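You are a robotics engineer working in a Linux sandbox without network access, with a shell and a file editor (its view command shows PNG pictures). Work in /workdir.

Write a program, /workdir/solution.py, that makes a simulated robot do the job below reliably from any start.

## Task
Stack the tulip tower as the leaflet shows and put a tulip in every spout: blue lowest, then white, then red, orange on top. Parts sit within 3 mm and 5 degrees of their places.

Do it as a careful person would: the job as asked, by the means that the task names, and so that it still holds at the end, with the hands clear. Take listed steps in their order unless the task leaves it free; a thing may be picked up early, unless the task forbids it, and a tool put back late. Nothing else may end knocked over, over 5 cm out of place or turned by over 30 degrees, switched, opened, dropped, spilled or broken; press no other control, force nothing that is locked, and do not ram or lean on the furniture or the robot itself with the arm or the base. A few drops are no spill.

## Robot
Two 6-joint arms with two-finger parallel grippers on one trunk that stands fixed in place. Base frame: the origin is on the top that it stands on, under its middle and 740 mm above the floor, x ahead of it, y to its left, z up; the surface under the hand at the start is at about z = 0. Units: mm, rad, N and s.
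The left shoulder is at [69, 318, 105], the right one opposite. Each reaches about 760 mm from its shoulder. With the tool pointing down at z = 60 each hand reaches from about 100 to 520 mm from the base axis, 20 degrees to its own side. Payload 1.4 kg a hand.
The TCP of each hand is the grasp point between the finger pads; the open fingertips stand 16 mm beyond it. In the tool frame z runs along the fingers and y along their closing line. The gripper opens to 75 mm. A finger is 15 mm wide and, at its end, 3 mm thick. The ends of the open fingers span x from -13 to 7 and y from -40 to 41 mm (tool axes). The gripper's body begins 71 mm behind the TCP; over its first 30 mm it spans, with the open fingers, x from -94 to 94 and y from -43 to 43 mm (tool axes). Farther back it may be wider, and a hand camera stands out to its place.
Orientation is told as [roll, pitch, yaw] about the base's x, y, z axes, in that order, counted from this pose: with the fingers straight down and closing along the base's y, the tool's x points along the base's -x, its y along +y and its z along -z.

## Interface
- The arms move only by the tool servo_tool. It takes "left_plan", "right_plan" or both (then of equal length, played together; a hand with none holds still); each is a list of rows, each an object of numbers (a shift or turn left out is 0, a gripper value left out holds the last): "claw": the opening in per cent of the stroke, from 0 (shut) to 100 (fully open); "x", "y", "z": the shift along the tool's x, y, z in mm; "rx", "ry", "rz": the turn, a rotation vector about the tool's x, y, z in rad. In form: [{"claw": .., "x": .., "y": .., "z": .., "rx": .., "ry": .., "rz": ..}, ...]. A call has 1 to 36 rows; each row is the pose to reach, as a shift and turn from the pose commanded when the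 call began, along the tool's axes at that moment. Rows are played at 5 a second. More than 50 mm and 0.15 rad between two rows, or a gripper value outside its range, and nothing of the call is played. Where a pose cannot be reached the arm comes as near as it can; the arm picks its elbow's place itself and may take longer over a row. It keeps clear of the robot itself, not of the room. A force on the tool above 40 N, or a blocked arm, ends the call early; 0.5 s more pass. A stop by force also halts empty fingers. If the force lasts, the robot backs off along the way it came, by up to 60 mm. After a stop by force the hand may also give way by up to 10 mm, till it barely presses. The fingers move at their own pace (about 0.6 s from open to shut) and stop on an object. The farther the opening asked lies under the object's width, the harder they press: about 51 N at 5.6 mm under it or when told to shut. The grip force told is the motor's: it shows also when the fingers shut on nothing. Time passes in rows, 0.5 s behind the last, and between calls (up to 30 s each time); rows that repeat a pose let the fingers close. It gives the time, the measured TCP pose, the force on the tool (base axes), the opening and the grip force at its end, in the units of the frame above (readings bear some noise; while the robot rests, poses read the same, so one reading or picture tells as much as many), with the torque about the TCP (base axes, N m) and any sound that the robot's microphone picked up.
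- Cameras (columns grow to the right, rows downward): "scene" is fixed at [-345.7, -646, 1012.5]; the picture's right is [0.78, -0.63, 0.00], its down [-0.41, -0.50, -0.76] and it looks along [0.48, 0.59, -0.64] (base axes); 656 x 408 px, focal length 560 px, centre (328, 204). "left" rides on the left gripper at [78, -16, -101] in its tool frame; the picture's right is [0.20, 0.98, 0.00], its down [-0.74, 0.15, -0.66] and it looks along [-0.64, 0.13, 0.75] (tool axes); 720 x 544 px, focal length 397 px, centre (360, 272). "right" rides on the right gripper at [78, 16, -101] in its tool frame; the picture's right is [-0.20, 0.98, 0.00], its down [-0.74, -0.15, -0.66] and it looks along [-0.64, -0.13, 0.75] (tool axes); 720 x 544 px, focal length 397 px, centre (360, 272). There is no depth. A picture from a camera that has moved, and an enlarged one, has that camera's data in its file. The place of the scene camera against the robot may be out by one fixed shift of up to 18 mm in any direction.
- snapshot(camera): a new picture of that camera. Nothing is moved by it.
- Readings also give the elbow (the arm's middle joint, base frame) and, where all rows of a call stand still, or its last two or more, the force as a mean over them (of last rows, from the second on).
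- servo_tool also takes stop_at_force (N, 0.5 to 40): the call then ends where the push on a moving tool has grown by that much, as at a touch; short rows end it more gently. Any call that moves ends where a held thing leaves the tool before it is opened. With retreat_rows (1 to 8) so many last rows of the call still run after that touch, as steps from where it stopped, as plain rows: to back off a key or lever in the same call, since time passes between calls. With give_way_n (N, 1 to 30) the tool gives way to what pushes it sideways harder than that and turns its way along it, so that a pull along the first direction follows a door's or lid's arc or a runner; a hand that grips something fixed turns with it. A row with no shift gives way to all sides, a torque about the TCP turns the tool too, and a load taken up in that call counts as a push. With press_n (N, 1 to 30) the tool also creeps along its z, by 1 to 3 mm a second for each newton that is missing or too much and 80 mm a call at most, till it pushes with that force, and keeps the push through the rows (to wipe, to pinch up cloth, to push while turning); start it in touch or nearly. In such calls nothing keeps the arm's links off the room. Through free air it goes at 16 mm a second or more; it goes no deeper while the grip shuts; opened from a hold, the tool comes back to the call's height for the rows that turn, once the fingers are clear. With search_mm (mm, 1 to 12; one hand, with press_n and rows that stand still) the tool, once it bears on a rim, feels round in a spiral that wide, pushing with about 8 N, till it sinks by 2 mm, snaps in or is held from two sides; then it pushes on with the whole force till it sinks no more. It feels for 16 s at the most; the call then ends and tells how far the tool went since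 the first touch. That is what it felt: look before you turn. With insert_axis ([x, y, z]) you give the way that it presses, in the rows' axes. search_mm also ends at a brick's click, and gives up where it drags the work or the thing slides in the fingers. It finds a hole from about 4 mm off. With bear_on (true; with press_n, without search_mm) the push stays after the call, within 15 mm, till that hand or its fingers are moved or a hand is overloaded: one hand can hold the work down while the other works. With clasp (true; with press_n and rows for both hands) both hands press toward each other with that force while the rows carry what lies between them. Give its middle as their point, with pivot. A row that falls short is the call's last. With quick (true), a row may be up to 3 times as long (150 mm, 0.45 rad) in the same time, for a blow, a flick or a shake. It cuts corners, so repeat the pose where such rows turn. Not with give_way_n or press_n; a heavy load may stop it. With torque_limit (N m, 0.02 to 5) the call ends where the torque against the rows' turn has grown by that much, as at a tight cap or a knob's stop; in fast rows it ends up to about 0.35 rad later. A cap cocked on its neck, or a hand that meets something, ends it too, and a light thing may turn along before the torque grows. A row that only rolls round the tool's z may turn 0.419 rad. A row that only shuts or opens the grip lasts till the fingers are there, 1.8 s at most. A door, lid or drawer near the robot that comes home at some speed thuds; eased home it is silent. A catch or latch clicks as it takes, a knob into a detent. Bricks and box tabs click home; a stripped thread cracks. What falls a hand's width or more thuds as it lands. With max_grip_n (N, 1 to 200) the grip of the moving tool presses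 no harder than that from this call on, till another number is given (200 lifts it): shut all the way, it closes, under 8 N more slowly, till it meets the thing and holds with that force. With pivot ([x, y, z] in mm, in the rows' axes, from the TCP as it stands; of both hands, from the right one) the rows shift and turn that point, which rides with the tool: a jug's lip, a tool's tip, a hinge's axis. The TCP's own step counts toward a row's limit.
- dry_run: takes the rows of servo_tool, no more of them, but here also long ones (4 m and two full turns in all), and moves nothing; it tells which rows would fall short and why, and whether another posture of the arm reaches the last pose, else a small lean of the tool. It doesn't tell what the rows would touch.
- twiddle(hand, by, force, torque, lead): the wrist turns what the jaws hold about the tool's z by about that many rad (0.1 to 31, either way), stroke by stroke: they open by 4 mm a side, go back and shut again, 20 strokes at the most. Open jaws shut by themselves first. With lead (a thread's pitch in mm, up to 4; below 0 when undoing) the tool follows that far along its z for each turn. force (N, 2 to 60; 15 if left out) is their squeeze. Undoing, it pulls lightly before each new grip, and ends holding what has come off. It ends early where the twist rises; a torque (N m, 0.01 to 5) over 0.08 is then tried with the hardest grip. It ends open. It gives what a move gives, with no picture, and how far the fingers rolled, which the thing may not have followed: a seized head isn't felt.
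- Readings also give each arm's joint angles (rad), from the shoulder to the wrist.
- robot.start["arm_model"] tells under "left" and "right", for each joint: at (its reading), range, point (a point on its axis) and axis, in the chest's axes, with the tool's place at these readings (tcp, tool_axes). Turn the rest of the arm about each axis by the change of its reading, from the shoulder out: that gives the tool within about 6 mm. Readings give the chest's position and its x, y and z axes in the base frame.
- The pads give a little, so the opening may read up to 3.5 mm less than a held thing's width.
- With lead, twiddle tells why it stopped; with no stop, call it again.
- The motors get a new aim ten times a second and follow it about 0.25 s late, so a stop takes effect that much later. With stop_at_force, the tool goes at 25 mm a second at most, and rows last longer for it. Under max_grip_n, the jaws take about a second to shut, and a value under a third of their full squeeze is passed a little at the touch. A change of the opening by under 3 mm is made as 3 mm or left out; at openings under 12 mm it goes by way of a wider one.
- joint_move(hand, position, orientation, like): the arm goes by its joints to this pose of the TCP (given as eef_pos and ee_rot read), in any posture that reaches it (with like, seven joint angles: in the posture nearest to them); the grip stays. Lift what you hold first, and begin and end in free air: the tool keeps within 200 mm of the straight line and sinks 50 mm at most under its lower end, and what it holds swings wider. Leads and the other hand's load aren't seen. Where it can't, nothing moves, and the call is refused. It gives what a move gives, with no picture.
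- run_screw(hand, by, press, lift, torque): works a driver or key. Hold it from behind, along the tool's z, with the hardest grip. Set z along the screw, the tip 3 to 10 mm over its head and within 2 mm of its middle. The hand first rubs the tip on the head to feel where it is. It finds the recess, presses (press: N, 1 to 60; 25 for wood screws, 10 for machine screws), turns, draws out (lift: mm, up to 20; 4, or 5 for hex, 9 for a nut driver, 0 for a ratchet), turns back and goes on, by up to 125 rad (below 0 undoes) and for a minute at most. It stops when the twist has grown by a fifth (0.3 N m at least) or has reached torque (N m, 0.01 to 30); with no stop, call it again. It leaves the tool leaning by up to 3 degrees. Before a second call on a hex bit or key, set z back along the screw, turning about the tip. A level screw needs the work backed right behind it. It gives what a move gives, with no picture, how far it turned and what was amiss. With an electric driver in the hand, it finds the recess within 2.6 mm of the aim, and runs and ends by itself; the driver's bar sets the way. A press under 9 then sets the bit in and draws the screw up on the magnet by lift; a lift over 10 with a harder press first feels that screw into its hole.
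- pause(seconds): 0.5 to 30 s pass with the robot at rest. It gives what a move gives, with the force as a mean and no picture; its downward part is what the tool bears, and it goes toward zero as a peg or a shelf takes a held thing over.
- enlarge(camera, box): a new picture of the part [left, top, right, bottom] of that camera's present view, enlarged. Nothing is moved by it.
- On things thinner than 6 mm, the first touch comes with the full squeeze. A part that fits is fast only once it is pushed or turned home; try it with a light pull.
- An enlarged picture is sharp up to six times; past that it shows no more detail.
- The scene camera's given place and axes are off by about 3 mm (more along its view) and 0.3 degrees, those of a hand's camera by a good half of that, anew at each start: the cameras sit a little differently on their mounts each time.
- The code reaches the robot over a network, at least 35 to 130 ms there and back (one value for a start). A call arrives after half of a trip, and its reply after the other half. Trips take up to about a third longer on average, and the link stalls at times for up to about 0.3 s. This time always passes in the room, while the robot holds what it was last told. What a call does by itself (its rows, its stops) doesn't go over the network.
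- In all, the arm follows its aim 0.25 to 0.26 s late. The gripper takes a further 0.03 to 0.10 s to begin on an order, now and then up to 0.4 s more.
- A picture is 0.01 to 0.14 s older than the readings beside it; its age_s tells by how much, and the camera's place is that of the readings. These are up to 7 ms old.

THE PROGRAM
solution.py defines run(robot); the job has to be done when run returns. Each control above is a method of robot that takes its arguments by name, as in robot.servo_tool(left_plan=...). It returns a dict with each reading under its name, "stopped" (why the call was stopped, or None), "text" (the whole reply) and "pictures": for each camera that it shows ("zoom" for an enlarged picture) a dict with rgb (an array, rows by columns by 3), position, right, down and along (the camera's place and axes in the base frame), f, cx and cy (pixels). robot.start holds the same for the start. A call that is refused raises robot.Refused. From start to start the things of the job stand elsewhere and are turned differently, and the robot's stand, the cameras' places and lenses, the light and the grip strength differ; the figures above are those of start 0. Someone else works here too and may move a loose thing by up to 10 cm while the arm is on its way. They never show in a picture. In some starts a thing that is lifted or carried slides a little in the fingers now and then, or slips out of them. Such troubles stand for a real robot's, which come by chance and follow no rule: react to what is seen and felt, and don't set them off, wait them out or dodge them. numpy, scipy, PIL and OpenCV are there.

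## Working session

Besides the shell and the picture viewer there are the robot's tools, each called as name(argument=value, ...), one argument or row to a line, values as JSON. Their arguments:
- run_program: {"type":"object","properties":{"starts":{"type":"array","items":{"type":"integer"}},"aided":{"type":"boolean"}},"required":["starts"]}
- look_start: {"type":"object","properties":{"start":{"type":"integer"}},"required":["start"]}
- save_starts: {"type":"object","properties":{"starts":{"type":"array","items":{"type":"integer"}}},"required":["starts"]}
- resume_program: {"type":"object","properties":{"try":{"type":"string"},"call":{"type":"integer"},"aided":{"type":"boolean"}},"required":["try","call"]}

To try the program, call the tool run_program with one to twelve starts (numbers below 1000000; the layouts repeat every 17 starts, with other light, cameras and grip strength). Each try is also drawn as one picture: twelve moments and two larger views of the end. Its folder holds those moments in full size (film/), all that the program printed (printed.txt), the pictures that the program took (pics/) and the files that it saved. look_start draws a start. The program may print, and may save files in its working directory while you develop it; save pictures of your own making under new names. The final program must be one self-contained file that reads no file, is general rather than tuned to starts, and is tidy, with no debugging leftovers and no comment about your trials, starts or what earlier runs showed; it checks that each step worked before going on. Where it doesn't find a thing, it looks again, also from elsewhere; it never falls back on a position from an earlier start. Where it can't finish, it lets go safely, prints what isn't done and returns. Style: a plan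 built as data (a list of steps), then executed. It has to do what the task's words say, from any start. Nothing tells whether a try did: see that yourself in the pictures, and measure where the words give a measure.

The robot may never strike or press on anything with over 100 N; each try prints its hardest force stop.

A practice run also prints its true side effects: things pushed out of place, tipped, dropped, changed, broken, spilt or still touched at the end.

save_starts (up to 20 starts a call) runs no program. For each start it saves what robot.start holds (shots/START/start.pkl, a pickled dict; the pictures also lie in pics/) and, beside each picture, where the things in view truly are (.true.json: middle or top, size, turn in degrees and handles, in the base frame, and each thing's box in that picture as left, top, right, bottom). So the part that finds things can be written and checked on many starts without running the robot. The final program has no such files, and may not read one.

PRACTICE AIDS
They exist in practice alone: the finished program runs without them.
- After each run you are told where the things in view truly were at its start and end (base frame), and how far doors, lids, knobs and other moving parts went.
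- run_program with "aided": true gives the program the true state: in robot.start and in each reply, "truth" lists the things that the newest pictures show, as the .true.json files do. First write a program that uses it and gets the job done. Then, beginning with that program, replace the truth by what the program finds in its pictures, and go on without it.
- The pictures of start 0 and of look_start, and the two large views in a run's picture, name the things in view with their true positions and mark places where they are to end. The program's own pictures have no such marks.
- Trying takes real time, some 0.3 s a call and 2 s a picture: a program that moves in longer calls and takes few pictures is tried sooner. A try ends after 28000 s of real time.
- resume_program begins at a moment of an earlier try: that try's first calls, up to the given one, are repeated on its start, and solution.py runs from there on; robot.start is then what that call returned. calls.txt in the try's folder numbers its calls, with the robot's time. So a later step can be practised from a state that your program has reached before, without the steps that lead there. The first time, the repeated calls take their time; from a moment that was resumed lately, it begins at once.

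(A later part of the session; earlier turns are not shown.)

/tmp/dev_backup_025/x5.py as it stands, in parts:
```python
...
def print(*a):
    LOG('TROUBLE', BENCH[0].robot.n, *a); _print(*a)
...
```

run_program(
  starts=[14,200,201,202,203,204,205,206,207,208,209,211],
)

```text
start 14: the program ran to its end; ended at 1248 s after 671 calls; force stops 0; side effects: none; picture: runs/026_start14/film.png
truly, at the start (base frame, mm): large tower tier middle [167.0, -151.0, 29.0], turned 108.0 degrees; medium tower tier middle [445.0, -324.0, 29.0], turned 20.0 degrees; small tower tier middle [213.0, 192.0, 29.0], turned -63.0 degrees; tower spire middle [434.0, 17.0, 35.0], turned -91.0 degrees; blue wooden tulip middle [326.0, 163.0, 66.0], turned -79.0 degrees; blue wooden tulip middle [397.0, -446.0, 66.0], turned -103.0 degrees; blue wooden tulip middle [425.0, 136.0, 66.0], turned -79.0 degrees; blue wooden tulip middle [342.0, -480.0, 66.0], turned -103.0 degrees; white wooden tulip middle [380.0, 127.0, 66.0], turned -79.0 degrees; white wooden tulip middle [307.0, -425.0, 66.0], turned -103.0 degrees; white wooden tulip middle [461.0, 190.0, 66.0], turned -79.0 degrees; white wooden tulip middle [431.0, -501.0, 66.0], turned -103.0 degrees; red wooden tulip middle [416.0, 181.0, 66.0], turned -79.0 degrees; red wooden tulip middle [292.0, -469.0, 66.0], turned -103.0 degrees; red wooden tulip middle [470.0, 145.0, 66.0], turned -79.0 degrees; red wooden tulip middle [352.0, -436.0, 66.0], turned -103.0 degrees
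truly, at the end (base frame, mm): large tower tier middle [340.0, -150.0, 80.0], turned 89.0 degrees; medium tower tier middle [341.0, -149.0, 130.0], turned -1.0 degrees; small tower tier middle [341.0, -149.0, 180.0], turned -179.0 degrees; tower spire middle [341.0, -148.0, 236.0], turned -89.0 degrees; blue wooden tulip middle [398.0, -93.0, 117.0], turned -88.0 degrees; blue wooden tulip middle [397.0, -208.0, 117.0], turned -84.0 degrees; blue wooden tulip middle [285.0, -91.0, 117.0], turned -154.0 degrees; blue wooden tulip middle [283.0, -206.0, 117.0], turned -88.0 degrees; white wooden tulip middle [289.0, -95.0, 167.0], turned -93.0 degrees; white wooden tulip middle [393.0, -203.0, 167.0], turned -94.0 degrees; white wooden tulip middle [396.0, -97.0, 167.0], turned -141.0 degrees; white wooden tulip middle [287.0, -201.0, 167.0], turned -36.0 degrees; red wooden tulip middle [292.0, -100.0, 217.0], turned -130.0 degrees; red wooden tulip middle [391.0, -197.0, 217.0], turned -83.0 degrees; red wooden tulip middle [389.0, -99.0, 217.0], turned -89.0 degrees; red wooden tulip middle [292.0, -198.0, 217.0], turned -67.0 degrees
The tower is stacked, with a tulip in every spout.

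start 200: the simulator could not run this start; take another

start 201: the simulator could not run this start; take another

start 202: the program ran to its end; ended at 1367 s after 745 calls; force stops 0; side effects: none; picture: runs/026_start202/film.png
truly, at the start (base frame, mm): large tower tier middle [224.0, -104.0, 29.0], turned -26.0 degrees; medium tower tier middle [441.0, 396.0, 29.0], turned -141.0 degrees; small tower tier middle [203.0, 270.0, 29.0], turned 44.0 degrees; tower spire middle [219.0, 70.0, 35.0], turned 165.0 degrees; blue wooden tulip middle [171.0, 538.0, 66.0], turned -127.0 degrees; blue wooden tulip middle [423.0, 78.0, 66.0], turned -58.0 degrees; blue wooden tulip middle [217.0, 446.0, 66.0], turned -127.0 degrees; blue wooden tulip middle [409.0, 15.0, 66.0], turned -58.0 degrees; white wooden tulip middle [180.0, 474.0, 66.0], turned -127.0 degrees; white wooden tulip middle [345.0, 29.0, 66.0], turned -58.0 degrees; white wooden tulip middle [281.0, 455.0, 66.0], turned -127.0 degrees; white wooden tulip middle [486.0, 64.0, 66.0], turned -58.0 degrees; red wooden tulip middle [245.0, 483.0, 66.0], turned -127.0 degrees; red wooden tulip middle [366.0, -13.0, 66.0], turned -58.0 degrees; red wooden tulip middle [254.0, 418.0, 66.0], turned -127.0 degrees; red wooden tulip middle [384.0, 53.0, 66.0], turned -58.0 degrees
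truly, at the end (base frame, mm): large tower tier middle [340.0, 250.0, 80.0], turned 0.0 degrees; medium tower tier middle [340.0, 250.0, 130.0], turned -91.0 degrees; small tower tier middle [340.0, 250.0, 180.0], turned 0.0 degrees; tower spire middle [339.0, 250.0, 236.0], turned -180.0 degrees; blue wooden tulip middle [283.0, 307.0, 117.0], turned 174.0 degrees; blue wooden tulip middle [397.0, 193.0, 117.0], turned -58.0 degrees; blue wooden tulip middle [397.0, 307.0, 117.0], turned 178.0 degrees; blue wooden tulip middle [284.0, 192.0, 117.0], turned -27.0 degrees; white wooden tulip middle [288.0, 305.0, 167.0], turned -154.0 degrees; white wooden tulip middle [394.0, 302.0, 167.0], turned 1.0 degrees; white wooden tulip middle [392.0, 196.0, 167.0], turned 158.0 degrees; white wooden tulip middle [286.0, 198.0, 167.0], turned -36.0 degrees; red wooden tulip middle [291.0, 300.0, 217.0], turned -98.0 degrees; red wooden tulip middle [389.0, 201.0, 217.0], turned -49.0 degrees; red wooden tulip middle [389.0, 300.0, 217.0], turned -130.0 degrees; red wooden tulip middle [291.0, 202.0, 217.0], turned -38.0 degrees
Trying again, as the white tulip doesn't go home.
The tower is stacked, with a tulip in every spout.

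start 203: the program ran to its end; ended at 1359 s after 683 calls; force stops 0; side effects: none; picture: runs/026_start203/film.png
truly, at the start (base frame, mm): large tower tier middle [193.0, 206.0, 29.0], turned 67.0 degrees; medium tower tier middle [477.0, 352.0, 29.0], turned -115.0 degrees; small tower tier middle [529.0, 605.0, 29.0], turned 114.0 degrees; tower spire middle [298.0, 148.0, 35.0], turned 158.0 degrees; blue wooden tulip middle [225.0, 440.0, 66.0], turned -70.0 degrees; blue wooden tulip middle [329.0, -53.0, 66.0], turned -121.0 degrees; blue wooden tulip middle [327.0, 429.0, 66.0], turned -70.0 degrees; blue wooden tulip middle [266.0, -69.0, 66.0], turned -121.0 degrees; white wooden tulip middle [284.0, 413.0, 66.0], turned -70.0 degrees; white wooden tulip middle [250.0, -5.0, 66.0], turned -121.0 degrees; white wooden tulip middle [355.0, 488.0, 66.0], turned -70.0 degrees; white wooden tulip middle [344.0, -116.0, 66.0], turned -121.0 degrees; red wooden tulip middle [311.0, 472.0, 66.0], turned -70.0 degrees; red wooden tulip middle [222.0, -42.0, 66.0], turned -121.0 degrees; red wooden tulip middle [370.0, 445.0, 66.0], turned -70.0 degrees; red wooden tulip middle [289.0, -29.0, 66.0], turned -121.0 degrees
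truly, at the end (base frame, mm): large tower tier middle [340.0, 250.0, 80.0], turned -179.0 degrees; medium tower tier middle [341.0, 251.0, 130.0], turned -89.0 degrees; small tower tier middle [342.0, 251.0, 180.0], turned 92.0 degrees; tower spire middle [341.0, 252.0, 236.0], turned -178.0 degrees; blue wooden tulip middle [284.0, 192.0, 117.0], turned -173.0 degrees; blue wooden tulip middle [397.0, 308.0, 117.0], turned -92.0 degrees; blue wooden tulip middle [283.0, 307.0, 117.0], turned -50.0 degrees; blue wooden tulip middle [399.0, 195.0, 117.0], turned -145.0 degrees; white wooden tulip middle [288.0, 304.0, 167.0], turned -6.0 degrees; white wooden tulip middle [394.0, 305.0, 167.0], turned -62.0 degrees; white wooden tulip middle [395.0, 199.0, 167.0], turned -116.0 degrees; white wooden tulip middle [289.0, 198.0, 167.0], turned -104.0 degrees; red wooden tulip middle [291.0, 299.0, 217.0], turned -88.0 degrees; red wooden tulip middle [392.0, 203.0, 217.0], turned -123.0 degrees; red wooden tulip middle [294.0, 201.0, 217.0], turned -107.0 degrees; red wooden tulip middle [390.0, 302.0, 217.0], turned -61.0 degrees
The tower is stacked, with a tulip in every spout.

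start 204: the program ran to its end; ended at 1408 s after 716 calls; force stops 0; side effects: none; picture: runs/026_start204/film.png
truly, at the start (base frame, mm): large tower tier middle [140.0, 34.0, 29.0], turned -172.0 degrees; medium tower tier middle [432.0, 218.0, 29.0], turned -9.0 degrees; small tower tier middle [513.0, 347.0, 29.0], turned -11.0 degrees; tower spire middle [331.0, 260.0, 35.0], turned 34.0 degrees; blue wooden tulip middle [198.0, 406.0, 66.0], turned -60.0 degrees; blue wooden tulip middle [273.0, -85.0, 66.0], turned -77.0 degrees; blue wooden tulip middle [301.0, 412.0, 66.0], turned -60.0 degrees; blue wooden tulip middle [238.0, -140.0, 66.0], turned -77.0 degrees; white wooden tulip middle [261.0, 389.0, 66.0], turned -60.0 degrees; white wooden tulip middle [183.0, -105.0, 66.0], turned -77.0 degrees; white wooden tulip middle [318.0, 475.0, 66.0], turned -60.0 degrees; white wooden tulip middle [328.0, -119.0, 66.0], turned -77.0 degrees; red wooden tulip middle [278.0, 452.0, 66.0], turned -60.0 degrees; red wooden tulip middle [189.0, -151.0, 66.0], turned -77.0 degrees; red wooden tulip middle [341.0, 435.0, 66.0], turned -60.0 degrees; red wooden tulip middle [228.0, -95.0, 66.0], turned -77.0 degrees
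truly, at the end (base frame, mm): large tower tier middle [290.0, 150.0, 80.0], turned -90.0 degrees; medium tower tier middle [290.0, 151.0, 130.0], turned 0.0 degrees; small tower tier middle [289.0, 152.0, 180.0], turned 0.0 degrees; tower spire middle [290.0, 152.0, 236.0], turned 1.0 degrees; blue wooden tulip middle [232.0, 94.0, 117.0], turned 177.0 degrees; blue wooden tulip middle [347.0, 207.0, 118.0], turned -18.0 degrees; blue wooden tulip middle [233.0, 208.0, 117.0], turned -93.0 degrees; blue wooden tulip middle [347.0, 93.0, 117.0], turned -84.0 degrees; white wooden tulip middle [237.0, 205.0, 167.0], turned -93.0 degrees; white wooden tulip middle [237.0, 98.0, 167.0], turned -26.0 degrees; white wooden tulip middle [343.0, 204.0, 167.0], turned -72.0 degrees; white wooden tulip middle [343.0, 98.0, 167.0], turned -40.0 degrees; red wooden tulip middle [240.0, 201.0, 217.0], turned -92.0 degrees; red wooden tulip middle [241.0, 102.0, 217.0], turned -49.0 degrees; red wooden tulip middle [338.0, 201.0, 217.0], turned -96.0 degrees; red wooden tulip middle [339.0, 103.0, 217.0], turned -84.0 degrees
The tower is stacked, with a tulip in every spout.

start 205: the program ran to its end; ended at 1174 s after 658 calls; force stops 0; side effects: none; picture: runs/026_start205/film.png
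truly, at the start (base frame, mm): large tower tier middle [121.0, -124.0, 29.0], turned -125.0 degrees; medium tower tier middle [445.0, 128.0, 29.0], turned -6.0 degrees; small tower tier middle [199.0, 64.0, 29.0], turned -160.0 degrees; tower spire middle [474.0, -99.0, 35.0], turned 150.0 degrees; blue wooden tulip middle [325.0, 295.0, 66.0], turned -61.0 degrees; blue wooden tulip middle [264.0, -393.0, 66.0], turned -118.0 degrees; blue wooden tulip middle [428.0, 300.0, 66.0], turned -61.0 degrees; blue wooden tulip middle [202.0, -413.0, 66.0], turned -118.0 degrees; white wooden tulip middle [387.0, 278.0, 66.0], turned -61.0 degrees; white wooden tulip middle [182.0, -351.0, 66.0], turned -118.0 degrees; white wooden tulip middle [445.0, 363.0, 66.0], turned -61.0 degrees; white wooden tulip middle [283.0, -455.0, 66.0], turned -118.0 degrees; red wooden tulip middle [405.0, 340.0, 66.0], turned -61.0 degrees; red wooden tulip middle [157.0, -389.0, 66.0], turned -118.0 degrees; red wooden tulip middle [468.0, 323.0, 66.0], turned -61.0 degrees; red wooden tulip middle [223.0, -372.0, 66.0], turned -118.0 degrees
truly, at the end (base frame, mm): large tower tier middle [341.0, -50.0, 80.0], turned -90.0 degrees; medium tower tier middle [342.0, -49.0, 130.0], turned -90.0 degrees; small tower tier middle [342.0, -50.0, 180.0], turned 180.0 degrees; tower spire middle [342.0, -51.0, 236.0], turned 90.0 degrees; blue wooden tulip middle [398.0, 7.0, 117.0], turned -63.0 degrees; blue wooden tulip middle [398.0, -107.0, 117.0], turned -93.0 degrees; blue wooden tulip middle [283.0, 7.0, 117.0], turned -145.0 degrees; blue wooden tulip middle [284.0, -107.0, 117.0], turned -55.0 degrees; white wooden tulip middle [288.0, 3.0, 167.0], turned -83.0 degrees; white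 wooden tulip middle [395.0, -102.0, 167.0], turned -83.0 degrees; white wooden tulip middle [395.0, 3.0, 167.0], turned -140.0 degrees; white wooden tulip middle [289.0, -103.0, 167.0], turned -27.0 degrees; red wooden tulip middle [293.0, -1.0, 217.0], turned -123.0 degrees; red wooden tulip middle [293.0, -99.0, 217.0], turned -29.0 degrees; red wooden tulip middle [391.0, -1.0, 217.0], turned -88.0 degrees; red wooden tulip middle [391.0, -100.0, 217.0], turned -7.0 degrees
The tower is stacked, with a tulip in every spout.

start 206: the program ran to its end; ended at 1345 s after 711 calls; force stops 0; side effects: none; picture: runs/026_start206/film.png
truly, at the start (base frame, mm): large tower tier middle [151.0, 444.0, 29.0], turned -150.0 degrees; medium tower tier middle [435.0, 570.0, 29.0], turned 47.0 degrees; small tower tier middle [438.0, 201.0, 29.0], turned -93.0 degrees; tower spire middle [383.0, -60.0, 35.0], turned -61.0 degrees; blue wooden tulip middle [183.0, 621.0, 66.0], turned -93.0 degrees; blue wooden tulip middle [263.0, 13.0, 66.0], turned -84.0 degrees; blue wooden tulip middle [273.0, 571.0, 66.0], turned -93.0 degrees; blue wooden tulip middle [222.0, -37.0, 66.0], turned -84.0 degrees; white wooden tulip middle [227.0, 573.0, 66.0], turned -93.0 degrees; white wooden tulip middle [171.0, 3.0, 66.0], turned -84.0 degrees; white wooden tulip middle [321.0, 615.0, 66.0], turned -93.0 degrees; white wooden tulip middle [313.0, -28.0, 66.0], turned -84.0 degrees; red wooden tulip middle [275.0, 617.0, 66.0], turned -93.0 degrees; red wooden tulip middle [171.0, -43.0, 66.0], turned -84.0 degrees; red wooden tulip middle [319.0, 569.0, 66.0], turned -93.0 degrees; red wooden tulip middle [217.0, 8.0, 66.0], turned -84.0 degrees
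truly, at the end (base frame, mm): large tower tier middle [290.0, 300.0, 80.0], turned 91.0 degrees; medium tower tier middle [290.0, 301.0, 130.0], turned 2.0 degrees; small tower tier middle [290.0, 301.0, 180.0], turned -87.0 degrees; tower spire middle [289.0, 302.0, 236.0], turned 4.0 degrees; blue wooden tulip middle [231.0, 356.0, 117.0], turned -39.0 degrees; blue wooden tulip middle [348.0, 244.0, 117.0], turned -116.0 degrees; blue wooden tulip middle [346.0, 359.0, 117.0], turned -86.0 degrees; blue wooden tulip middle [233.0, 243.0, 117.0], turned -96.0 degrees; white wooden tulip middle [341.0, 356.0, 167.0], turned -128.0 degrees; white wooden tulip middle [344.0, 249.0, 167.0], turned -119.0 degrees; white wooden tulip middle [235.0, 352.0, 167.0], turned -105.0 degrees; white wooden tulip middle [238.0, 246.0, 167.0], turned -17.0 degrees; red wooden tulip middle [238.0, 347.0, 217.0], turned -28.0 degrees; red wooden tulip middle [341.0, 255.0, 217.0], turned -89.0 degrees; red wooden tulip middle [336.0, 353.0, 217.0], turned -89.0 degrees; red wooden tulip middle [243.0, 249.0, 217.0], turned -58.0 degrees
The tower is stacked, with a tulip in every spout.

start 207: the program ran to its end; ended at 1246 s after 706 calls; force stops 0; side effects: none; picture: runs/026_start207/film.png
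truly, at the start (base frame, mm): large tower tier middle [140.0, -95.0, 29.0], turned -122.0 degrees; medium tower tier middle [328.0, 232.0, 29.0], turned 179.0 degrees; small tower tier middle [136.0, 143.0, 29.0], turned 65.0 degrees; tower spire middle [502.0, 113.0, 35.0], turned -123.0 degrees; blue wooden tulip middle [280.0, 400.0, 66.0], turned -78.0 degrees; blue wooden tulip middle [368.0, -307.0, 66.0], turned -119.0 degrees; blue wooden tulip middle [379.0, 374.0, 66.0], turned -78.0 degrees; blue wooden tulip middle [305.0, -325.0, 66.0], turned -119.0 degrees; white wooden tulip middle [334.0, 365.0, 66.0], turned -78.0 degrees; white wooden tulip middle [287.0, -263.0, 66.0], turned -119.0 degrees; white wooden tulip middle [415.0, 429.0, 66.0], turned -78.0 degrees; white wooden tulip middle [386.0, -370.0, 66.0], turned -119.0 degrees; red wooden tulip middle [370.0, 420.0, 66.0], turned -78.0 degrees; red wooden tulip middle [261.0, -300.0, 66.0], turned -119.0 degrees; red wooden tulip middle [424.0, 384.0, 66.0], turned -78.0 degrees; red wooden tulip middle [328.0, -285.0, 66.0], turned -119.0 degrees
truly, at the end (base frame, mm): large tower tier middle [341.0, 50.0, 80.0], turned -90.0 degrees; medium tower tier middle [341.0, 50.0, 130.0], turned -179.0 degrees; small tower tier middle [342.0, 50.0, 180.0], turned 91.0 degrees; tower spire middle [342.0, 50.0, 236.0], turned -89.0 degrees; blue wooden tulip middle [398.0, 107.0, 117.0], turned -97.0 degrees; blue wooden tulip middle [284.0, -8.0, 117.0], turned -27.0 degrees; blue wooden tulip middle [284.0, 107.0, 117.0], turned -125.0 degrees; blue wooden tulip middle [398.0, -7.0, 117.0], turned -83.0 degrees; white wooden tulip middle [287.0, 101.0, 167.0], turned -82.0 degrees; white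 wooden tulip middle [395.0, -3.0, 167.0], turned -91.0 degrees; white wooden tulip middle [393.0, 104.0, 167.0], turned -70.0 degrees; white wooden tulip middle [289.0, -4.0, 167.0], turned -1.0 degrees; red wooden tulip middle [292.0, 97.0, 217.0], turned -134.0 degrees; red wooden tulip middle [294.0, 0.0, 217.0], turned -62.0 degrees; red wooden tulip middle [390.0, 100.0, 217.0], turned -172.0 degrees; red wooden tulip middle [393.0, 2.0, 217.0], turned -82.0 degrees
The tower is stacked, with a tulip in every spout.

start 208: the program ran to its end; ended at 1342 s after 696 calls; force stops 0; side effects: none; picture: runs/026_start208/film.png
truly, at the start (base frame, mm): large tower tier middle [335.0, 100.0, 29.0], turned 0.0 degrees; medium tower tier middle [479.0, 275.0, 29.0], turned 149.0 degrees; small tower tier middle [222.0, 417.0, 29.0], turned -164.0 degrees; tower spire middle [479.0, 90.0, 35.0], turned -101.0 degrees; blue wooden tulip middle [244.0, 576.0, 66.0], turned -87.0 degrees; blue wooden tulip middle [309.0, -42.0, 66.0], turned -118.0 degrees; blue wooden tulip middle [339.0, 535.0, 66.0], turned -87.0 degrees; blue wooden tulip middle [247.0, -61.0, 66.0], turned -118.0 degrees; white wooden tulip middle [293.0, 532.0, 66.0], turned -87.0 degrees; white wooden tulip middle [227.0, 1.0, 66.0], turned -118.0 degrees; white wooden tulip middle [382.0, 583.0, 66.0], turned -87.0 degrees; white wooden tulip middle [328.0, -104.0, 66.0], turned -118.0 degrees; red wooden tulip middle [336.0, 581.0, 66.0], turned -87.0 degrees; red wooden tulip middle [202.0, -37.0, 66.0], turned -118.0 degrees; red wooden tulip middle [384.0, 537.0, 66.0], turned -87.0 degrees; red wooden tulip middle [268.0, -20.0, 66.0], turned -118.0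 degrees
truly, at the end (base frame, mm): large tower tier middle [340.0, 251.0, 80.0], turned 0.0 degrees; medium tower tier middle [340.0, 251.0, 130.0], turned -179.0 degrees; small tower tier middle [340.0, 251.0, 180.0], turned -180.0 degrees; tower spire middle [340.0, 252.0, 236.0], turned -90.0 degrees; blue wooden tulip middle [283.0, 308.0, 118.0], turned -67.0 degrees; blue wooden tulip middle [282.0, 194.0, 117.0], turned -97.0 degrees; blue wooden tulip middle [396.0, 308.0, 117.0], turned -87.0 degrees; blue wooden tulip middle [397.0, 194.0, 117.0], turned -117.0 degrees; white wooden tulip middle [392.0, 305.0, 167.0], turned -139.0 degrees; white wooden tulip middle [288.0, 197.0, 167.0], turned -158.0 degrees; white wooden tulip middle [285.0, 303.0, 167.0], turned -82.0 degrees; white wooden tulip middle [394.0, 198.0, 167.0], turned -124.0 degrees; red wooden tulip middle [291.0, 300.0, 217.0], turned -92.0 degrees; red wooden tulip middle [389.0, 202.0, 217.0], turned -124.0 degrees; red wooden tulip middle [389.0, 300.0, 217.0], turned -96.0 degrees; red wooden tulip middle [291.0, 202.0, 217.0], turned -96.0 degrees
Trying again, as the medium tier is not where it was.
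The tower is stacked, with a tulip in every spout.

start 209: the program ran to its end; ended at 1285 s after 694 calls; force stops 0; side effects: none; picture: runs/026_start209/film.png
truly, at the start (base frame, mm): medium tower tier middle [476.0, 486.0, 29.0], turned -156.0 degrees; small tower tier middle [464.0, 295.0, 29.0], turned -167.0 degrees; tower spire middle [219.0, 138.0, 35.0], turned 41.0 degrees; blue wooden tulip middle [176.0, 444.0, 66.0], turned -75.0 degrees; blue wooden tulip middle [414.0, -163.0, 66.0], turned -80.0 degrees; blue wooden tulip middle [277.0, 424.0, 66.0], turned -75.0 degrees; blue wooden tulip middle [377.0, -216.0, 66.0], turned -80.0 degrees; white wooden tulip middle [232.0, 412.0, 66.0], turned -75.0 degrees; white wooden tulip middle [323.0, -179.0, 66.0], turned -80.0 degrees; white wooden tulip middle [309.0, 480.0, 66.0], turned -75.0 degrees; white wooden tulip middle [467.0, -200.0, 66.0], turned -80.0 degrees; red wooden tulip middle [265.0, 468.0, 66.0], turned -75.0 degrees; red wooden tulip middle [327.0, -225.0, 66.0], turned -80.0 degrees; red wooden tulip middle [321.0, 436.0, 66.0], turned -75.0 degrees; red wooden tulip middle [369.0, -171.0, 66.0], turned -80.0 degrees; orange wooden tulip middle [455.0, -156.0, 66.0], turned -80.0 degrees
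truly, at the end (base frame, mm): large tower tier middle [341.0, 149.0, 80.0], turned -90.0 degrees; medium tower tier middle [342.0, 149.0, 130.0], turned 180.0 degrees; small tower tier middle [342.0, 149.0, 180.0], turned 180.0 degrees; tower spire middle [342.0, 149.0, 236.0], turned 90.0 degrees; blue wooden tulip middle [284.0, 207.0, 117.0], turned -93.0 degrees; blue wooden tulip middle [398.0, 93.0, 117.0], turned -83.0 degrees; blue wooden tulip middle [398.0, 207.0, 117.0], turned -87.0 degrees; blue wooden tulip middle [284.0, 92.0, 117.0], turned -27.0 degrees; white wooden tulip middle [288.0, 202.0, 167.0], turned -84.0 degrees; white wooden tulip middle [394.0, 96.0, 167.0], turned -7.0 degrees; white wooden tulip middle [394.0, 203.0, 167.0], turned -87.0 degrees; white wooden tulip middle [289.0, 96.0, 167.0], turned -27.0 degrees; red wooden tulip middle [294.0, 197.0, 217.0], turned -107.0 degrees; red wooden tulip middle [392.0, 100.0, 217.0], turned -39.0 degrees; red wooden tulip middle [392.0, 197.0, 217.0], turned -97.0 degrees; red wooden tulip middle [293.0, 100.0, 217.0], turned -36.0 degrees
Trying again, as the left arm stopped: it fell short.
Trying again, as the left arm stopped: it fell short.
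The tower is stacked, with a tulip in every spout.

start 211: the program ran to its end; ended at 1377 s after 735 calls; force stops 0; side effects: none; picture: runs/026_start211/film.png
truly, at the start (base frame, mm): large tower tier middle [193.0, 143.0, 29.0], turned -20.0 degrees; medium tower tier middle [229.0, 457.0, 29.0], turned 39.0 degrees; small tower tier middle [114.0, 457.0, 31.0], turned -137.0 degrees; tower spire middle [122.0, -141.0, 35.0], turned -133.0 degrees; blue wooden tulip middle [129.0, 626.0, 66.0], turned -97.0 degrees; blue wooden tulip middle [306.0, 10.0, 66.0], turned -91.0 degrees; blue wooden tulip middle [214.0, 569.0, 66.0], turned -97.0 degrees; blue wooden tulip middle [259.0, -35.0, 66.0], turned -91.0 degrees; white wooden tulip middle [169.0, 575.0, 66.0], turned -97.0 degrees; white wooden tulip middle [214.0, 12.0, 66.0], turned -91.0 degrees; white wooden tulip middle [266.0, 609.0, 66.0], turned -97.0 degrees; white wooden tulip middle [351.0, -36.0, 66.0], turned -91.0 degrees; red wooden tulip middle [220.0, 615.0, 66.0], turned -97.0 degrees; red wooden tulip middle [208.0, -34.0, 66.0], turned -91.0 degrees; red wooden tulip middle [260.0, 563.0, 66.0], turned -97.0 degrees; red wooden tulip middle [260.0, 11.0, 66.0], turned -91.0 degrees
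truly, at the end (base frame, mm): large tower tier middle [239.0, 301.0, 80.0], turned 0.0 degrees; medium tower tier middle [239.0, 301.0, 130.0], turned 0.0 degrees; small tower tier middle [240.0, 302.0, 180.0], turned 1.0 degrees; tower spire middle [239.0, 302.0, 236.0], turned -89.0 degrees; blue wooden tulip middle [297.0, 358.0, 117.0], turned -96.0 degrees; blue wooden tulip middle [182.0, 243.0, 117.0], turned -4.0 degrees; blue wooden tulip middle [182.0, 358.0, 117.0], turned -92.0 degrees; blue wooden tulip middle [297.0, 244.0, 118.0], turned -135.0 degrees; white wooden tulip middle [292.0, 354.0, 167.0], turned -140.0 degrees; white wooden tulip middle [293.0, 249.0, 167.0], turned -117.0 degrees; white wooden tulip middle [186.0, 354.0, 167.0], turned -105.0 degrees; white wooden tulip middle [187.0, 248.0, 167.0], turned -19.0 degrees; red wooden tulip middle [288.0, 352.0, 217.0], turned -137.0 degrees; red wooden tulip middle [289.0, 253.0, 217.0], turned -92.0 degrees; red wooden tulip middle [190.0, 350.0, 217.0], turned -101.0 degrees; red wooden tulip middle [192.0, 252.0, 217.0], turned -57.0 degrees
Trying again, as the left arm stopped: it fell short.
Trying again, as the left arm stopped: it fell short.
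The tower is stacked, with a tulip in every spout.
```

```bash
cd /workdir/runs; cat > /workdir/dev/ends.py <<'E'
import sys,glob,numpy as np
from PIL import Image,ImageDraw
ds=sorted(glob.glob('/workdir/runs/%s_start*'%sys.argv[1]));ims=[]
for d in ds:
    fs=sorted(glob.glob(d+'/film/*'))
    if not fs: continue
    im=Image.open(fs[-1]).convert('RGB');ImageDraw.Draw(im).text((5,20),d.split('/')[-1],fill=(255,255,0));ims.append(im)
w,h=ims[0].size;print(w,h,fs[-3:]);c=3;r=(len(ims)+c-1)//c
W=Image.new('RGB',(w*c,h*r))
for k,i in enumerate(ims): W.paste(i,(k%c*w,k//c*h))
W.save('/tmp/m.png')
E
python /workdir/dev/ends.py 026; for s in 14 202 203 204 205 206 207 208 209 211; do echo == $s; grep -E "REJ|TROUBLE|WIDER|AFRESH|END|STOPPED|REFUSED|READ" 026_start$s/dev.log | cut -c1-170; done
```

```text
640 400 ['/workdir/runs/026_start211/film/09_974s.png', '/workdir/runs/026_start211/film/10_1141s.png', '/workdir/runs/026_start211/film/11_1377s.png']
== 14
READ 12 calls ['blu', 'yel', 'red', 'whi', 'whi', 'blu', 'red']
  fit 20 call 74 r:0.70/180 |  0.5s WIDER
READ 24 calls ['whi', 'red', 'blu', 'ora', 'red', 'blu', 'yel', 'whi']
  fit 49 call 197 r:0.58/535 l:0.66/373 s:0.65/652 | small:0.66/321 spire:0.51/721 | spire [ 0.3  2.5 -0.1] [-0.   1.4  0.6] 2.5s AFRESH
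  fit 50 call 201 r:0.58/541 l:0.65/385 s:0.64/536 | small:0.67/338 spire:0.53/673 2.4s AFRESH
  fit 51 call 209 r:0.59/556 l:0.65/374 s:0.63/500 | small:0.67/372 spire:0.54/692 | small [-0.4  0.2 -0.3] [-0.1  0.   0.8] 2.3s AFRESH
  fit 61 call 271 r:0.61/339 | holde:0.34/60 | holde [-0.2  2.   0. ] [-0.   0.   0.3] 0.8s WIDER
TROUBLE 671 The tower is stacked, with a tulip in every spout.
END cpu 420 real 2628
== 202
  fit 6 call 44 l:0.56/212 | tulip:0.15/58 1.3s WIDER
READ 26 calls ['blu', 'yel', 'red', 'whi', 'whi', 'blu', 'red']
READ 16 calls ['whi', 'yel', 'blu', 'red', 'ora', 'blu', 'red', 'whi']
TROUBLE 435 Trying again, as the white tulip doesn't go home.
  fit 143 call 688 r:0.76/568 l:0.78/674 s:0.76/911 | small:0.68/147 red t:0.80/276 | small [-0.2 -0.2 -0.3] [ 0.  -0.1  2.1] 2.9s AFRESH
TROUBLE 745 The tower is stacked, with a tulip in every spout.
END cpu 432 real 2865
== 203
READ 10 calls ['red', 'blu', 'whi', 'whi', 'red', 'yel', 'blu']
READ 21 calls ['whi', 'yel', 'blu', 'red', 'ora', 'blu', 'red', 'whi']
  fit 87 call 398 l:0.80/345 r:0.78/500 s:0.79/547 | mediu:0.66/101 white:0.85/165 | white [0.5 0.  0.8] [-0.   0.2  0. ] 2.5s AFRESH
TROUBLE 683 The tower is stacked, with a tulip in every spout.
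END cpu 407 real 2757
== 204
READ 18 calls ['red', 'blu', 'whi', 'whi', 'red', 'yel', 'blu']
READ 24 calls ['whi', 'red', 'blu', 'ora', 'red', 'blu', 'yel', 'whi']
  fit 30 call 116 l:0.60/318 r:0.68/577 s:0.60/313 |  0.9s AFRESH
  fit 57 call 227 l:0.55/535 r:0.61/529 s:0.59/354 | small:0.66/390 spire:0.52/814 1.9s AFRESH
  fit 58 call 231 l:0.54/561 r:0.62/539 s:0.59/367 | small:0.65/436 spire:0.53/857 | spire [ 0.1 -0.2 -0.3] [ 0.7 -0.5  0.3] 2.1s AFRESH
  fit 76 call 333 r:0.77/147 l:0.78/664 s:0.74/331 | large:0.59/60 blue :0.84/231 | blue  [-0.6  1.1  0.2] [ 0.4  2.  -0.1] 1.8s AFRESH
TROUBLE 716 The tower is stacked, with a tulip in every spout.
END cpu 472 real 2873
== 205
  fit 3 call 52 r:0.71/508 |  | r [-13.3   1.8  -0.1] [ 1.1 -1.8  0.9] 1.0s WIDER
READ 10 calls ['red', 'blu', 'whi', 'whi', 'red', 'yel', 'blu']
  fit 10 call 71 r:0.71/181 |  | r [-2.7 -4.7  4.4] [-0.5 -0.2 -0.2] 0.6s WIDER
READ 20 calls ['whi', 'yel', 'blu', 'red', 'ora', 'blu', 'red', 'whi']
  fit 20 call 94 l:0.76/756 | large:0.66/77 | l [ 1.1  0.5 -3.3] [ 0.8 -0.5  0.2] | large [-1.5 -0.6  0. ] [ 0.   0.  -0.3] 0.8s WIDER
  fit 34 call 152 l:0.61/603 | small:0.56/44 blue :0.38/66 | small [-1.4 -0.9  0. ] [-0.   0.   0.3] 0.6s AFRESH
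  fit 64 call 307 r:0.70/307 | holde:0.51/32 1.0s WIDER
  fit 114 call 560 l:0.73/190 r:0.79/512 s:0.72/354 | red t:0.68/218 1.9s AFRESH
TROUBLE 658 The tower is stacked, with a tulip in every spout.
END cpu 383 real 2486
== 206
READ 17 calls ['red', 'blu', 'whi', 'whi', 'red', 'yel', 'blu']
READ 13 calls ['whi', 'red', 'blu', 'ora', 'red', 'blu', 'yel', 'whi']
TROUBLE 711 The tower is stacked, with a tulip in every spout.
END cpu 404 real 2703
== 207
READ 16 calls ['red', 'blu', 'whi', 'whi', 'red', 'yel', 'blu']
READ 21 calls ['whi', 'yel', 'blu', 'red', 'ora', 'blu', 'red', 'whi']
TROUBLE 706 The tower is stacked, with a tulip in every spout.
END cpu 389 real 2667
== 208
READ 13 calls ['red', 'blu', 'whi', 'whi', 'red', 'yel', 'blu']
READ 21 calls ['whi', 'yel', 'blu', 'red', 'ora', 'blu', 'red', 'whi']
  fit 33 REJECTED
TROUBLE 120 Trying again, as the medium tier is not where it was.
TROUBLE 696 The tower is stacked, with a tulip in every spout.
END cpu 440 real 2758
== 209
  fit 2 call 31 l:0.64/196 |  | l [-3.2 -0.1 -0.8] [0.2 0.4 0.1] 2.0s WIDER
  fit 6 call 44 l:0.49/401 | tulip:0.40/60 tulip:0.11/76 0.9s WIDER
  fit 6 REJECTED
READ 17 calls ['red', 'blu', 'whi', 'whi', 'red', 'yel', 'blu']
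READ 20 calls ['whi', 'yel', 'blu', 'red', 'ora', 'blu', 'red', 'whi']
TROUBLE 173 Trying again, as the left arm stopped: it fell short.
TROUBLE 178 Trying again, as the left arm stopped: it fell short.
  fit 72 call 322 l:0.63/525 r:0.81/651 s:0.79/635 | large:0.60/111 blue :0.77/312 | blue  [ 1.1  0.2 -0.5] [-0.7 12.7  1.2] 5.3s WIDER
TROUBLE 694 The tower is stacked, with a tulip in every spout.
END cpu 414 real 2680
== 211
READ 13 calls ['red', 'blu', 'whi', 'whi', 'red', 'yel', 'blu']
READ 21 calls ['whi', 'red', 'blu', 'ora', 'red', 'blu', 'yel', 'whi']
TROUBLE 147 Trying again, as the left arm stopped: it fell short.
TROUBLE 156 Trying again, as the left arm stopped: it fell short.
  fit 42 call 165 l:0.55/127 | small:0.59/95 0.5s AFRESH
  fit 47 call 195 l:0.73/512 | small:0.61/107 0.5s AFRESH
  fit 79 call 367 r:0.77/636 | holde:0.59/27 | holde [ 1.3 -0.5  0. ] [0.  0.  0.2] 1.1s AFRESH
TROUBLE 735 The tower is stacked, with a tulip in every spout.
END cpu 398 real 2718
```

View /tmp/m.png

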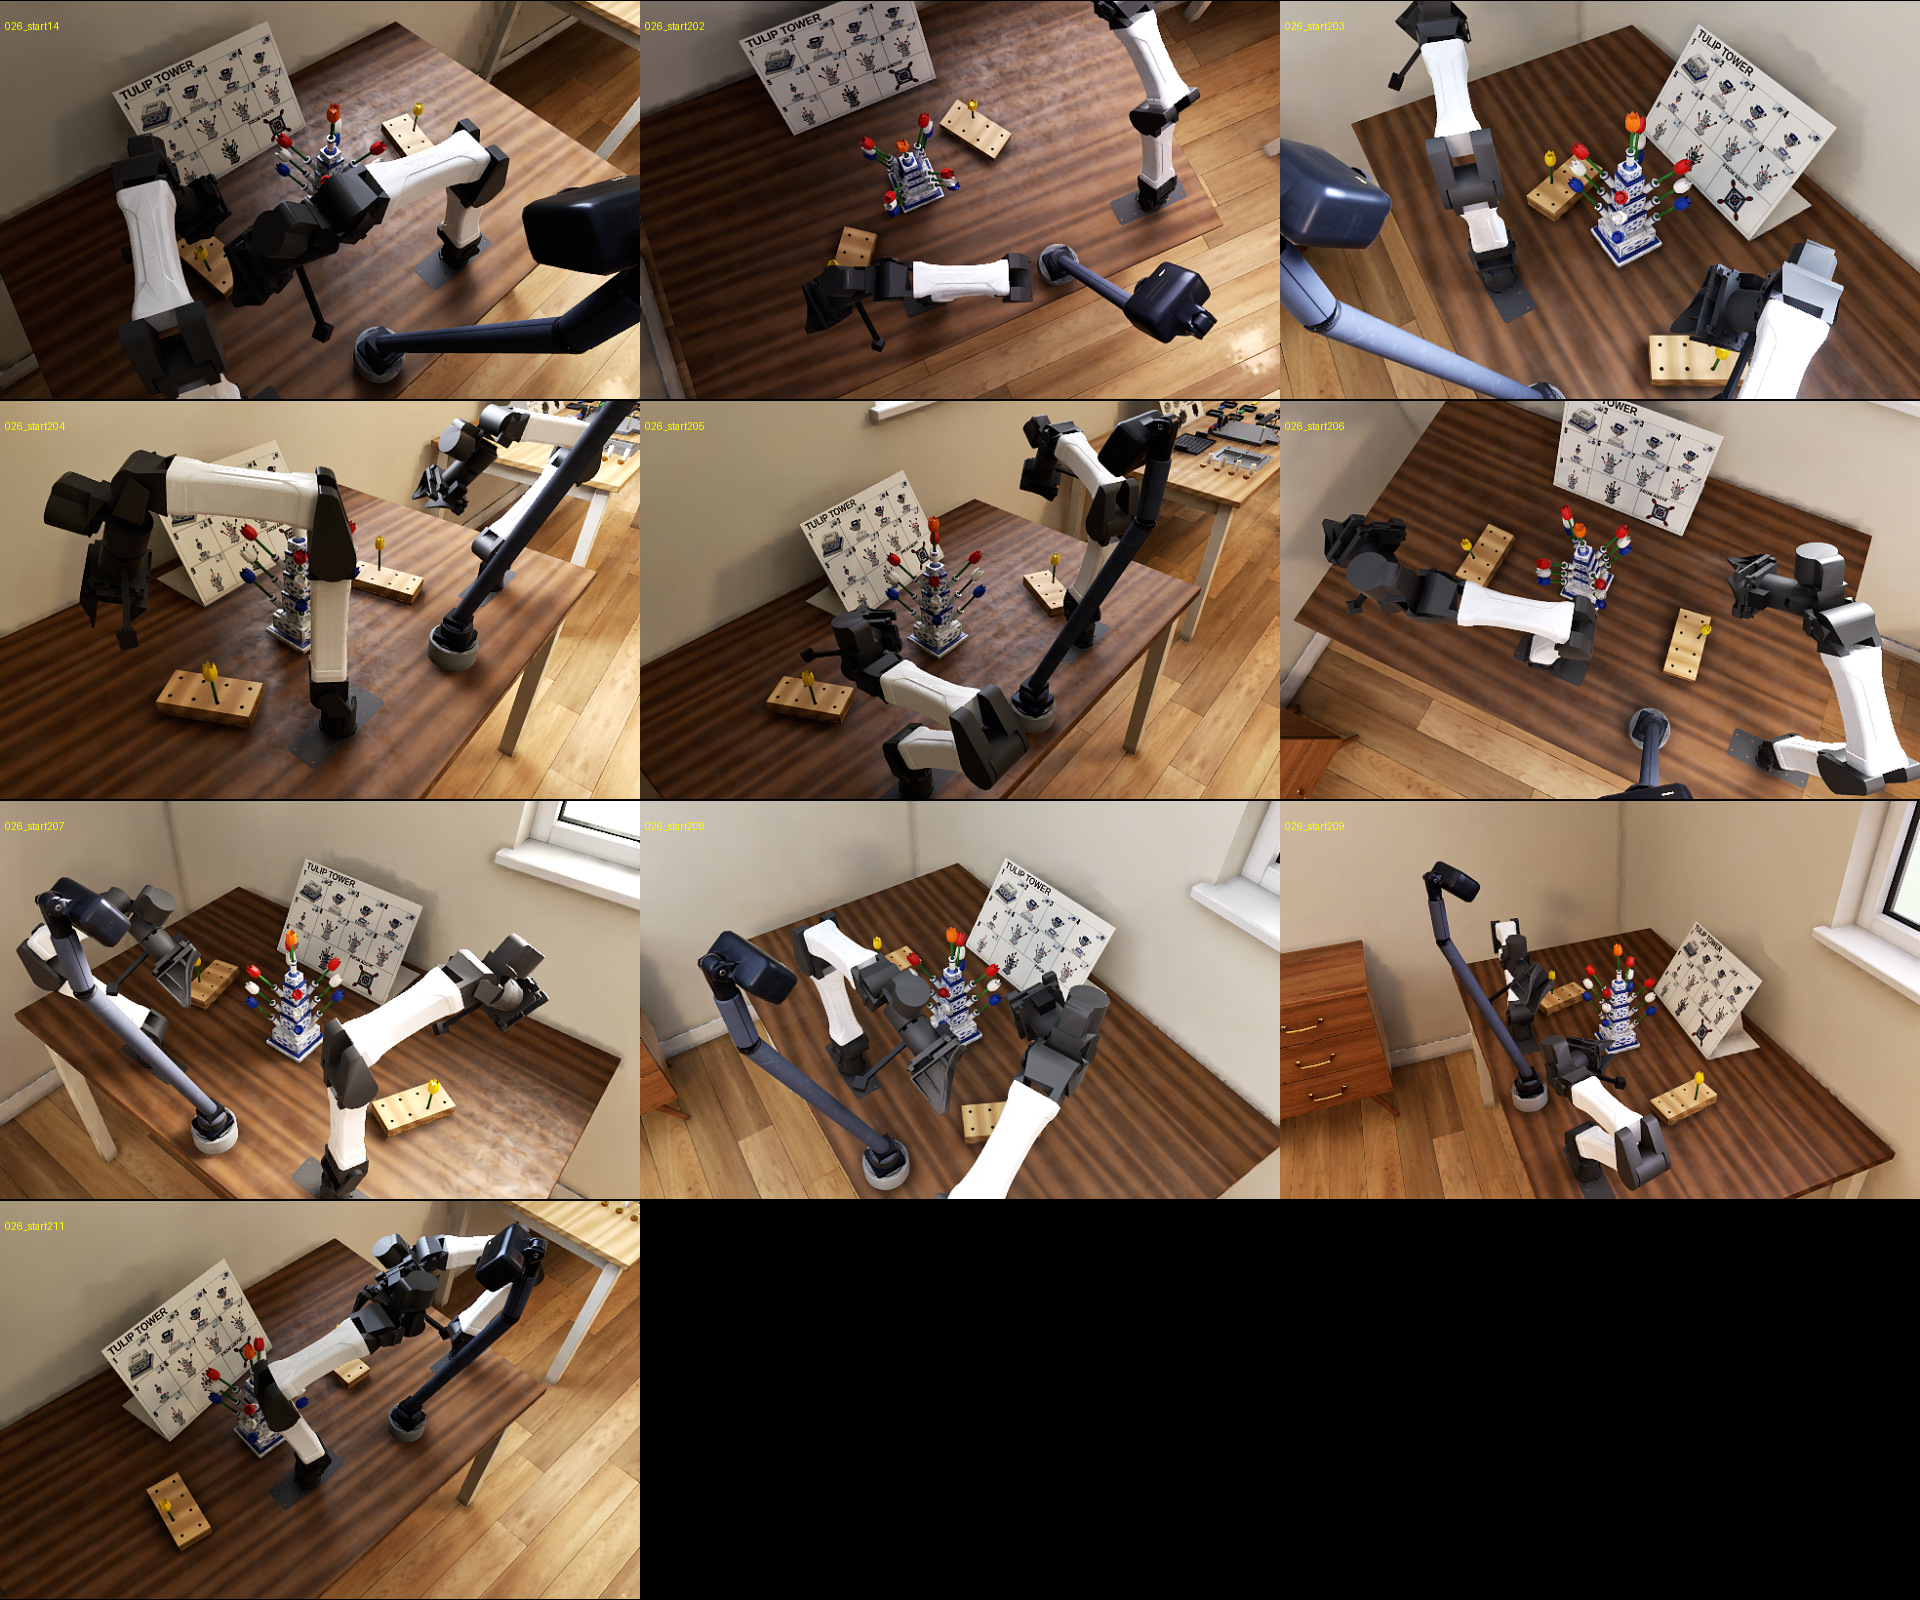

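```bash
cd /workdir/runs; cat /tmp/q.py; grep -B12 -A6 "TROUBLE 173" 026_start209/dev.log | cut -c1-200; python /tmp/q.py 026_start209 171 179 | cut -c1-600; echo; grep -B6 -A12 "TROUBLE 147" 026_start211/dev.log | cut -c1-200;  python /tmp/q.py 026_start211 143 157 | cut -c1-600
```

```text
import pickle,sys
d,a,b=sys.argv[1],int(sys.argv[2]),int(sys.argv[3])
f=open(d+'/calls.pkl','rb');pickle.load(f);n=0
while n<b:
    name,kw,s=pickle.load(f)
    if kw is None: continue
    n+=1
    if n>=a and name!='dry_run':
        side=next((k[:-5] for k in kw if k.endswith('_plan')),None) or kw.get('hand')
        print(n,name,kw.get('camera',''),side and (side,len(kw.get(side+'_plan',[])),kw.get(side+'_plan',[{}])[-1].get('claw'),s[side+'_eef_pos'],s[side+'_finger_gap'],s[side+'_wrist_force']),s.get('stopped'))
  fit 38 call 142 l:0.70/297 | small:0.70/297 0.1s 
  fit 39 call 144 l:0.66/285 | small:0.66/285 0.1s 
  fit 40 call 151 l:0.65/367 r:0.78/824 s:0.80/728 | mediu:0.71/281 small:0.70/827 1.0s 
   misfit [ 0.7 27.3  0.5]
  fit 41 call 155 l:0.69/424 r:0.78/811 s:0.80/753 | mediu:0.73/292 small:0.70/809 1.1s 
   misfit [ 1.6 12.9  0.1]
  fit 42 call 160 l:0.69/466 r:0.79/819 s:0.81/798 | mediu:0.73/309 small:0.72/841 1.0s 
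   misfit [ 0.7 -0.2  0.7]
  fit 43 call 165 l:0.68/212 r:0.82/603 s:0.81/464 | small:0.72/328 0.8s 
   after arm small tier [ 0.7 -0.4  0.1]
ITEM spire left 40 4+5 small tier call 165 cpu 110 real 641
  fit 44 call 169 l:0.64/668 | spire:0.55/39 | spire [ 1.9 -1.6  0. ] [-0.  -0.   0.1] 0.5s 
TROUBLE 173 Trying again, as the left arm stopped: it fell short.
ITEM spire left 48 5+5 small tier call 173 cpu 112 real 657
TROUBLE 178 Trying again, as the left arm stopped: it fell short.
ITEM spire left 32 3+8 small tier call 178 cpu 113 real 663
  fit 45 call 181 l:0.65/566 | spire:0.57/49 0.5s 
  fit 46 call 183 l:0.58/448 | spire:0.53/67 0.5s 
  fit 47 call 185 l:0.60/402 | spire:0.47/71 0.5s 
171 joint_move  ('left', 0, None, [218.7, 151.9, 89.6], 54.5, [1.0, -0.3, -0.5]) None
172 pause  None None
173 servo_tool  ('left', 8, None, [218.0, 152.8, 104.6], 54.5, [0.2, 1.9, -0.9]) None
176 servo_tool  ('left', 13, None, [230.1, 151.9, 104.4], 54.5, [1.7, -1.6, 2.8]) None
177 joint_move  ('left', 0, None, [229.9, 151.4, 104.6], 54.5, [1.3, -0.6, 0.6]) None
178 pause  None None

   misfit [ 0.7 -0.1  0.7]
  fit 35 call 135 l:0.71/265 r:0.74/552 s:0.67/314 | mediu:0.71/377 | mediu [-0.8  0.2 -0.4] [0.1 0.1 0.2] 0.8s 
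   after arm medium tier [ 0.8 -0.5  0.1]
ITEM small tier left -45 14+11 None call 135 cpu 96 real 555
  fit 36 call 141 l:0.80/683 | small:0.66/83 0.3s 
  fit 37 call 143 l:0.79/469 | small:0.64/91 0.3s 
TROUBLE 147 Trying again, as the left arm stopped: it fell short.
ITEM small tier left -45 22+18 None call 147 cpu 99 real 582
  fit 38 call 150 l:0.80/683 | small:0.66/82 0.3s 
  fit 39 call 152 l:0.76/426 | small:0.64/91 0.3s 
TROUBLE 156 Trying again, as the left arm stopped: it fell short.
ITEM small tier left -50 45+12 None call 156 cpu 103 real 603
  fit 40 call 161 l:0.78/623 | small:0.63/86 0.4s 
  fit 41 call 163 l:0.72/343 | small:0.63/82 0.3s 
  fit 42 call 165 l:0.50/125 | small:0.58/95 | small [-0.3 -1.3 -0. ] [-0. -0. -0.] 0.3s 
  fit 42 call 165 l:0.55/127 | small:0.59/95 0.5s AFRESH
  fit 43 call 177 l:0.65/456 r:0.00/0 s:0.66/431 |  0.8s 
   misfit [ 3.5 19.5  0.5]
  fit 44 call 182 l:0.61/456 r:0.00/0 s:0.65/391 |  0.7s 
143 snapshot left None None
144 servo_tool  ('left', 11, None, [98.9, 436.2, 67.0], 62.5, [-1.3, -0.3, 2.2]) None
145 joint_move  ('left', 0, None, [99.0, 436.3, 67.0], 62.5, [0.9, 0.2, 0.1]) None
146 pause  None None
147 servo_tool  ('left', 18, None, [97.2, 433.3, 134.5], 62.5, [0.0, -0.1, -0.8]) None
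149 servo_tool  ('left', 5, None, [99.7, 434.5, 135.9], 62.5, [-1.4, -1.0, -0.5]) None
150 snapshot left None None
151 servo_tool  ('left', 10, None, [98.7, 434.0, 98.2], 62.5, [0.4, -0.1, -0.7]) None
152 snapshot left None None
153 servo_tool  ('left', 11, None, [99.0, 433.9, 67.9], 62.5, [-1.7, -0.4, 2.3]) None
154 joint_move  ('left', 0, None, [98.9, 434.0, 67.8], 62.5, [0.0, -0.1, 0.0]) None
155 pause  None None
156 servo_tool  ('left', 18, None, [98.7, 434.3, 136.0], 62.5, [0.1, -0.5, -0.2]) None
```

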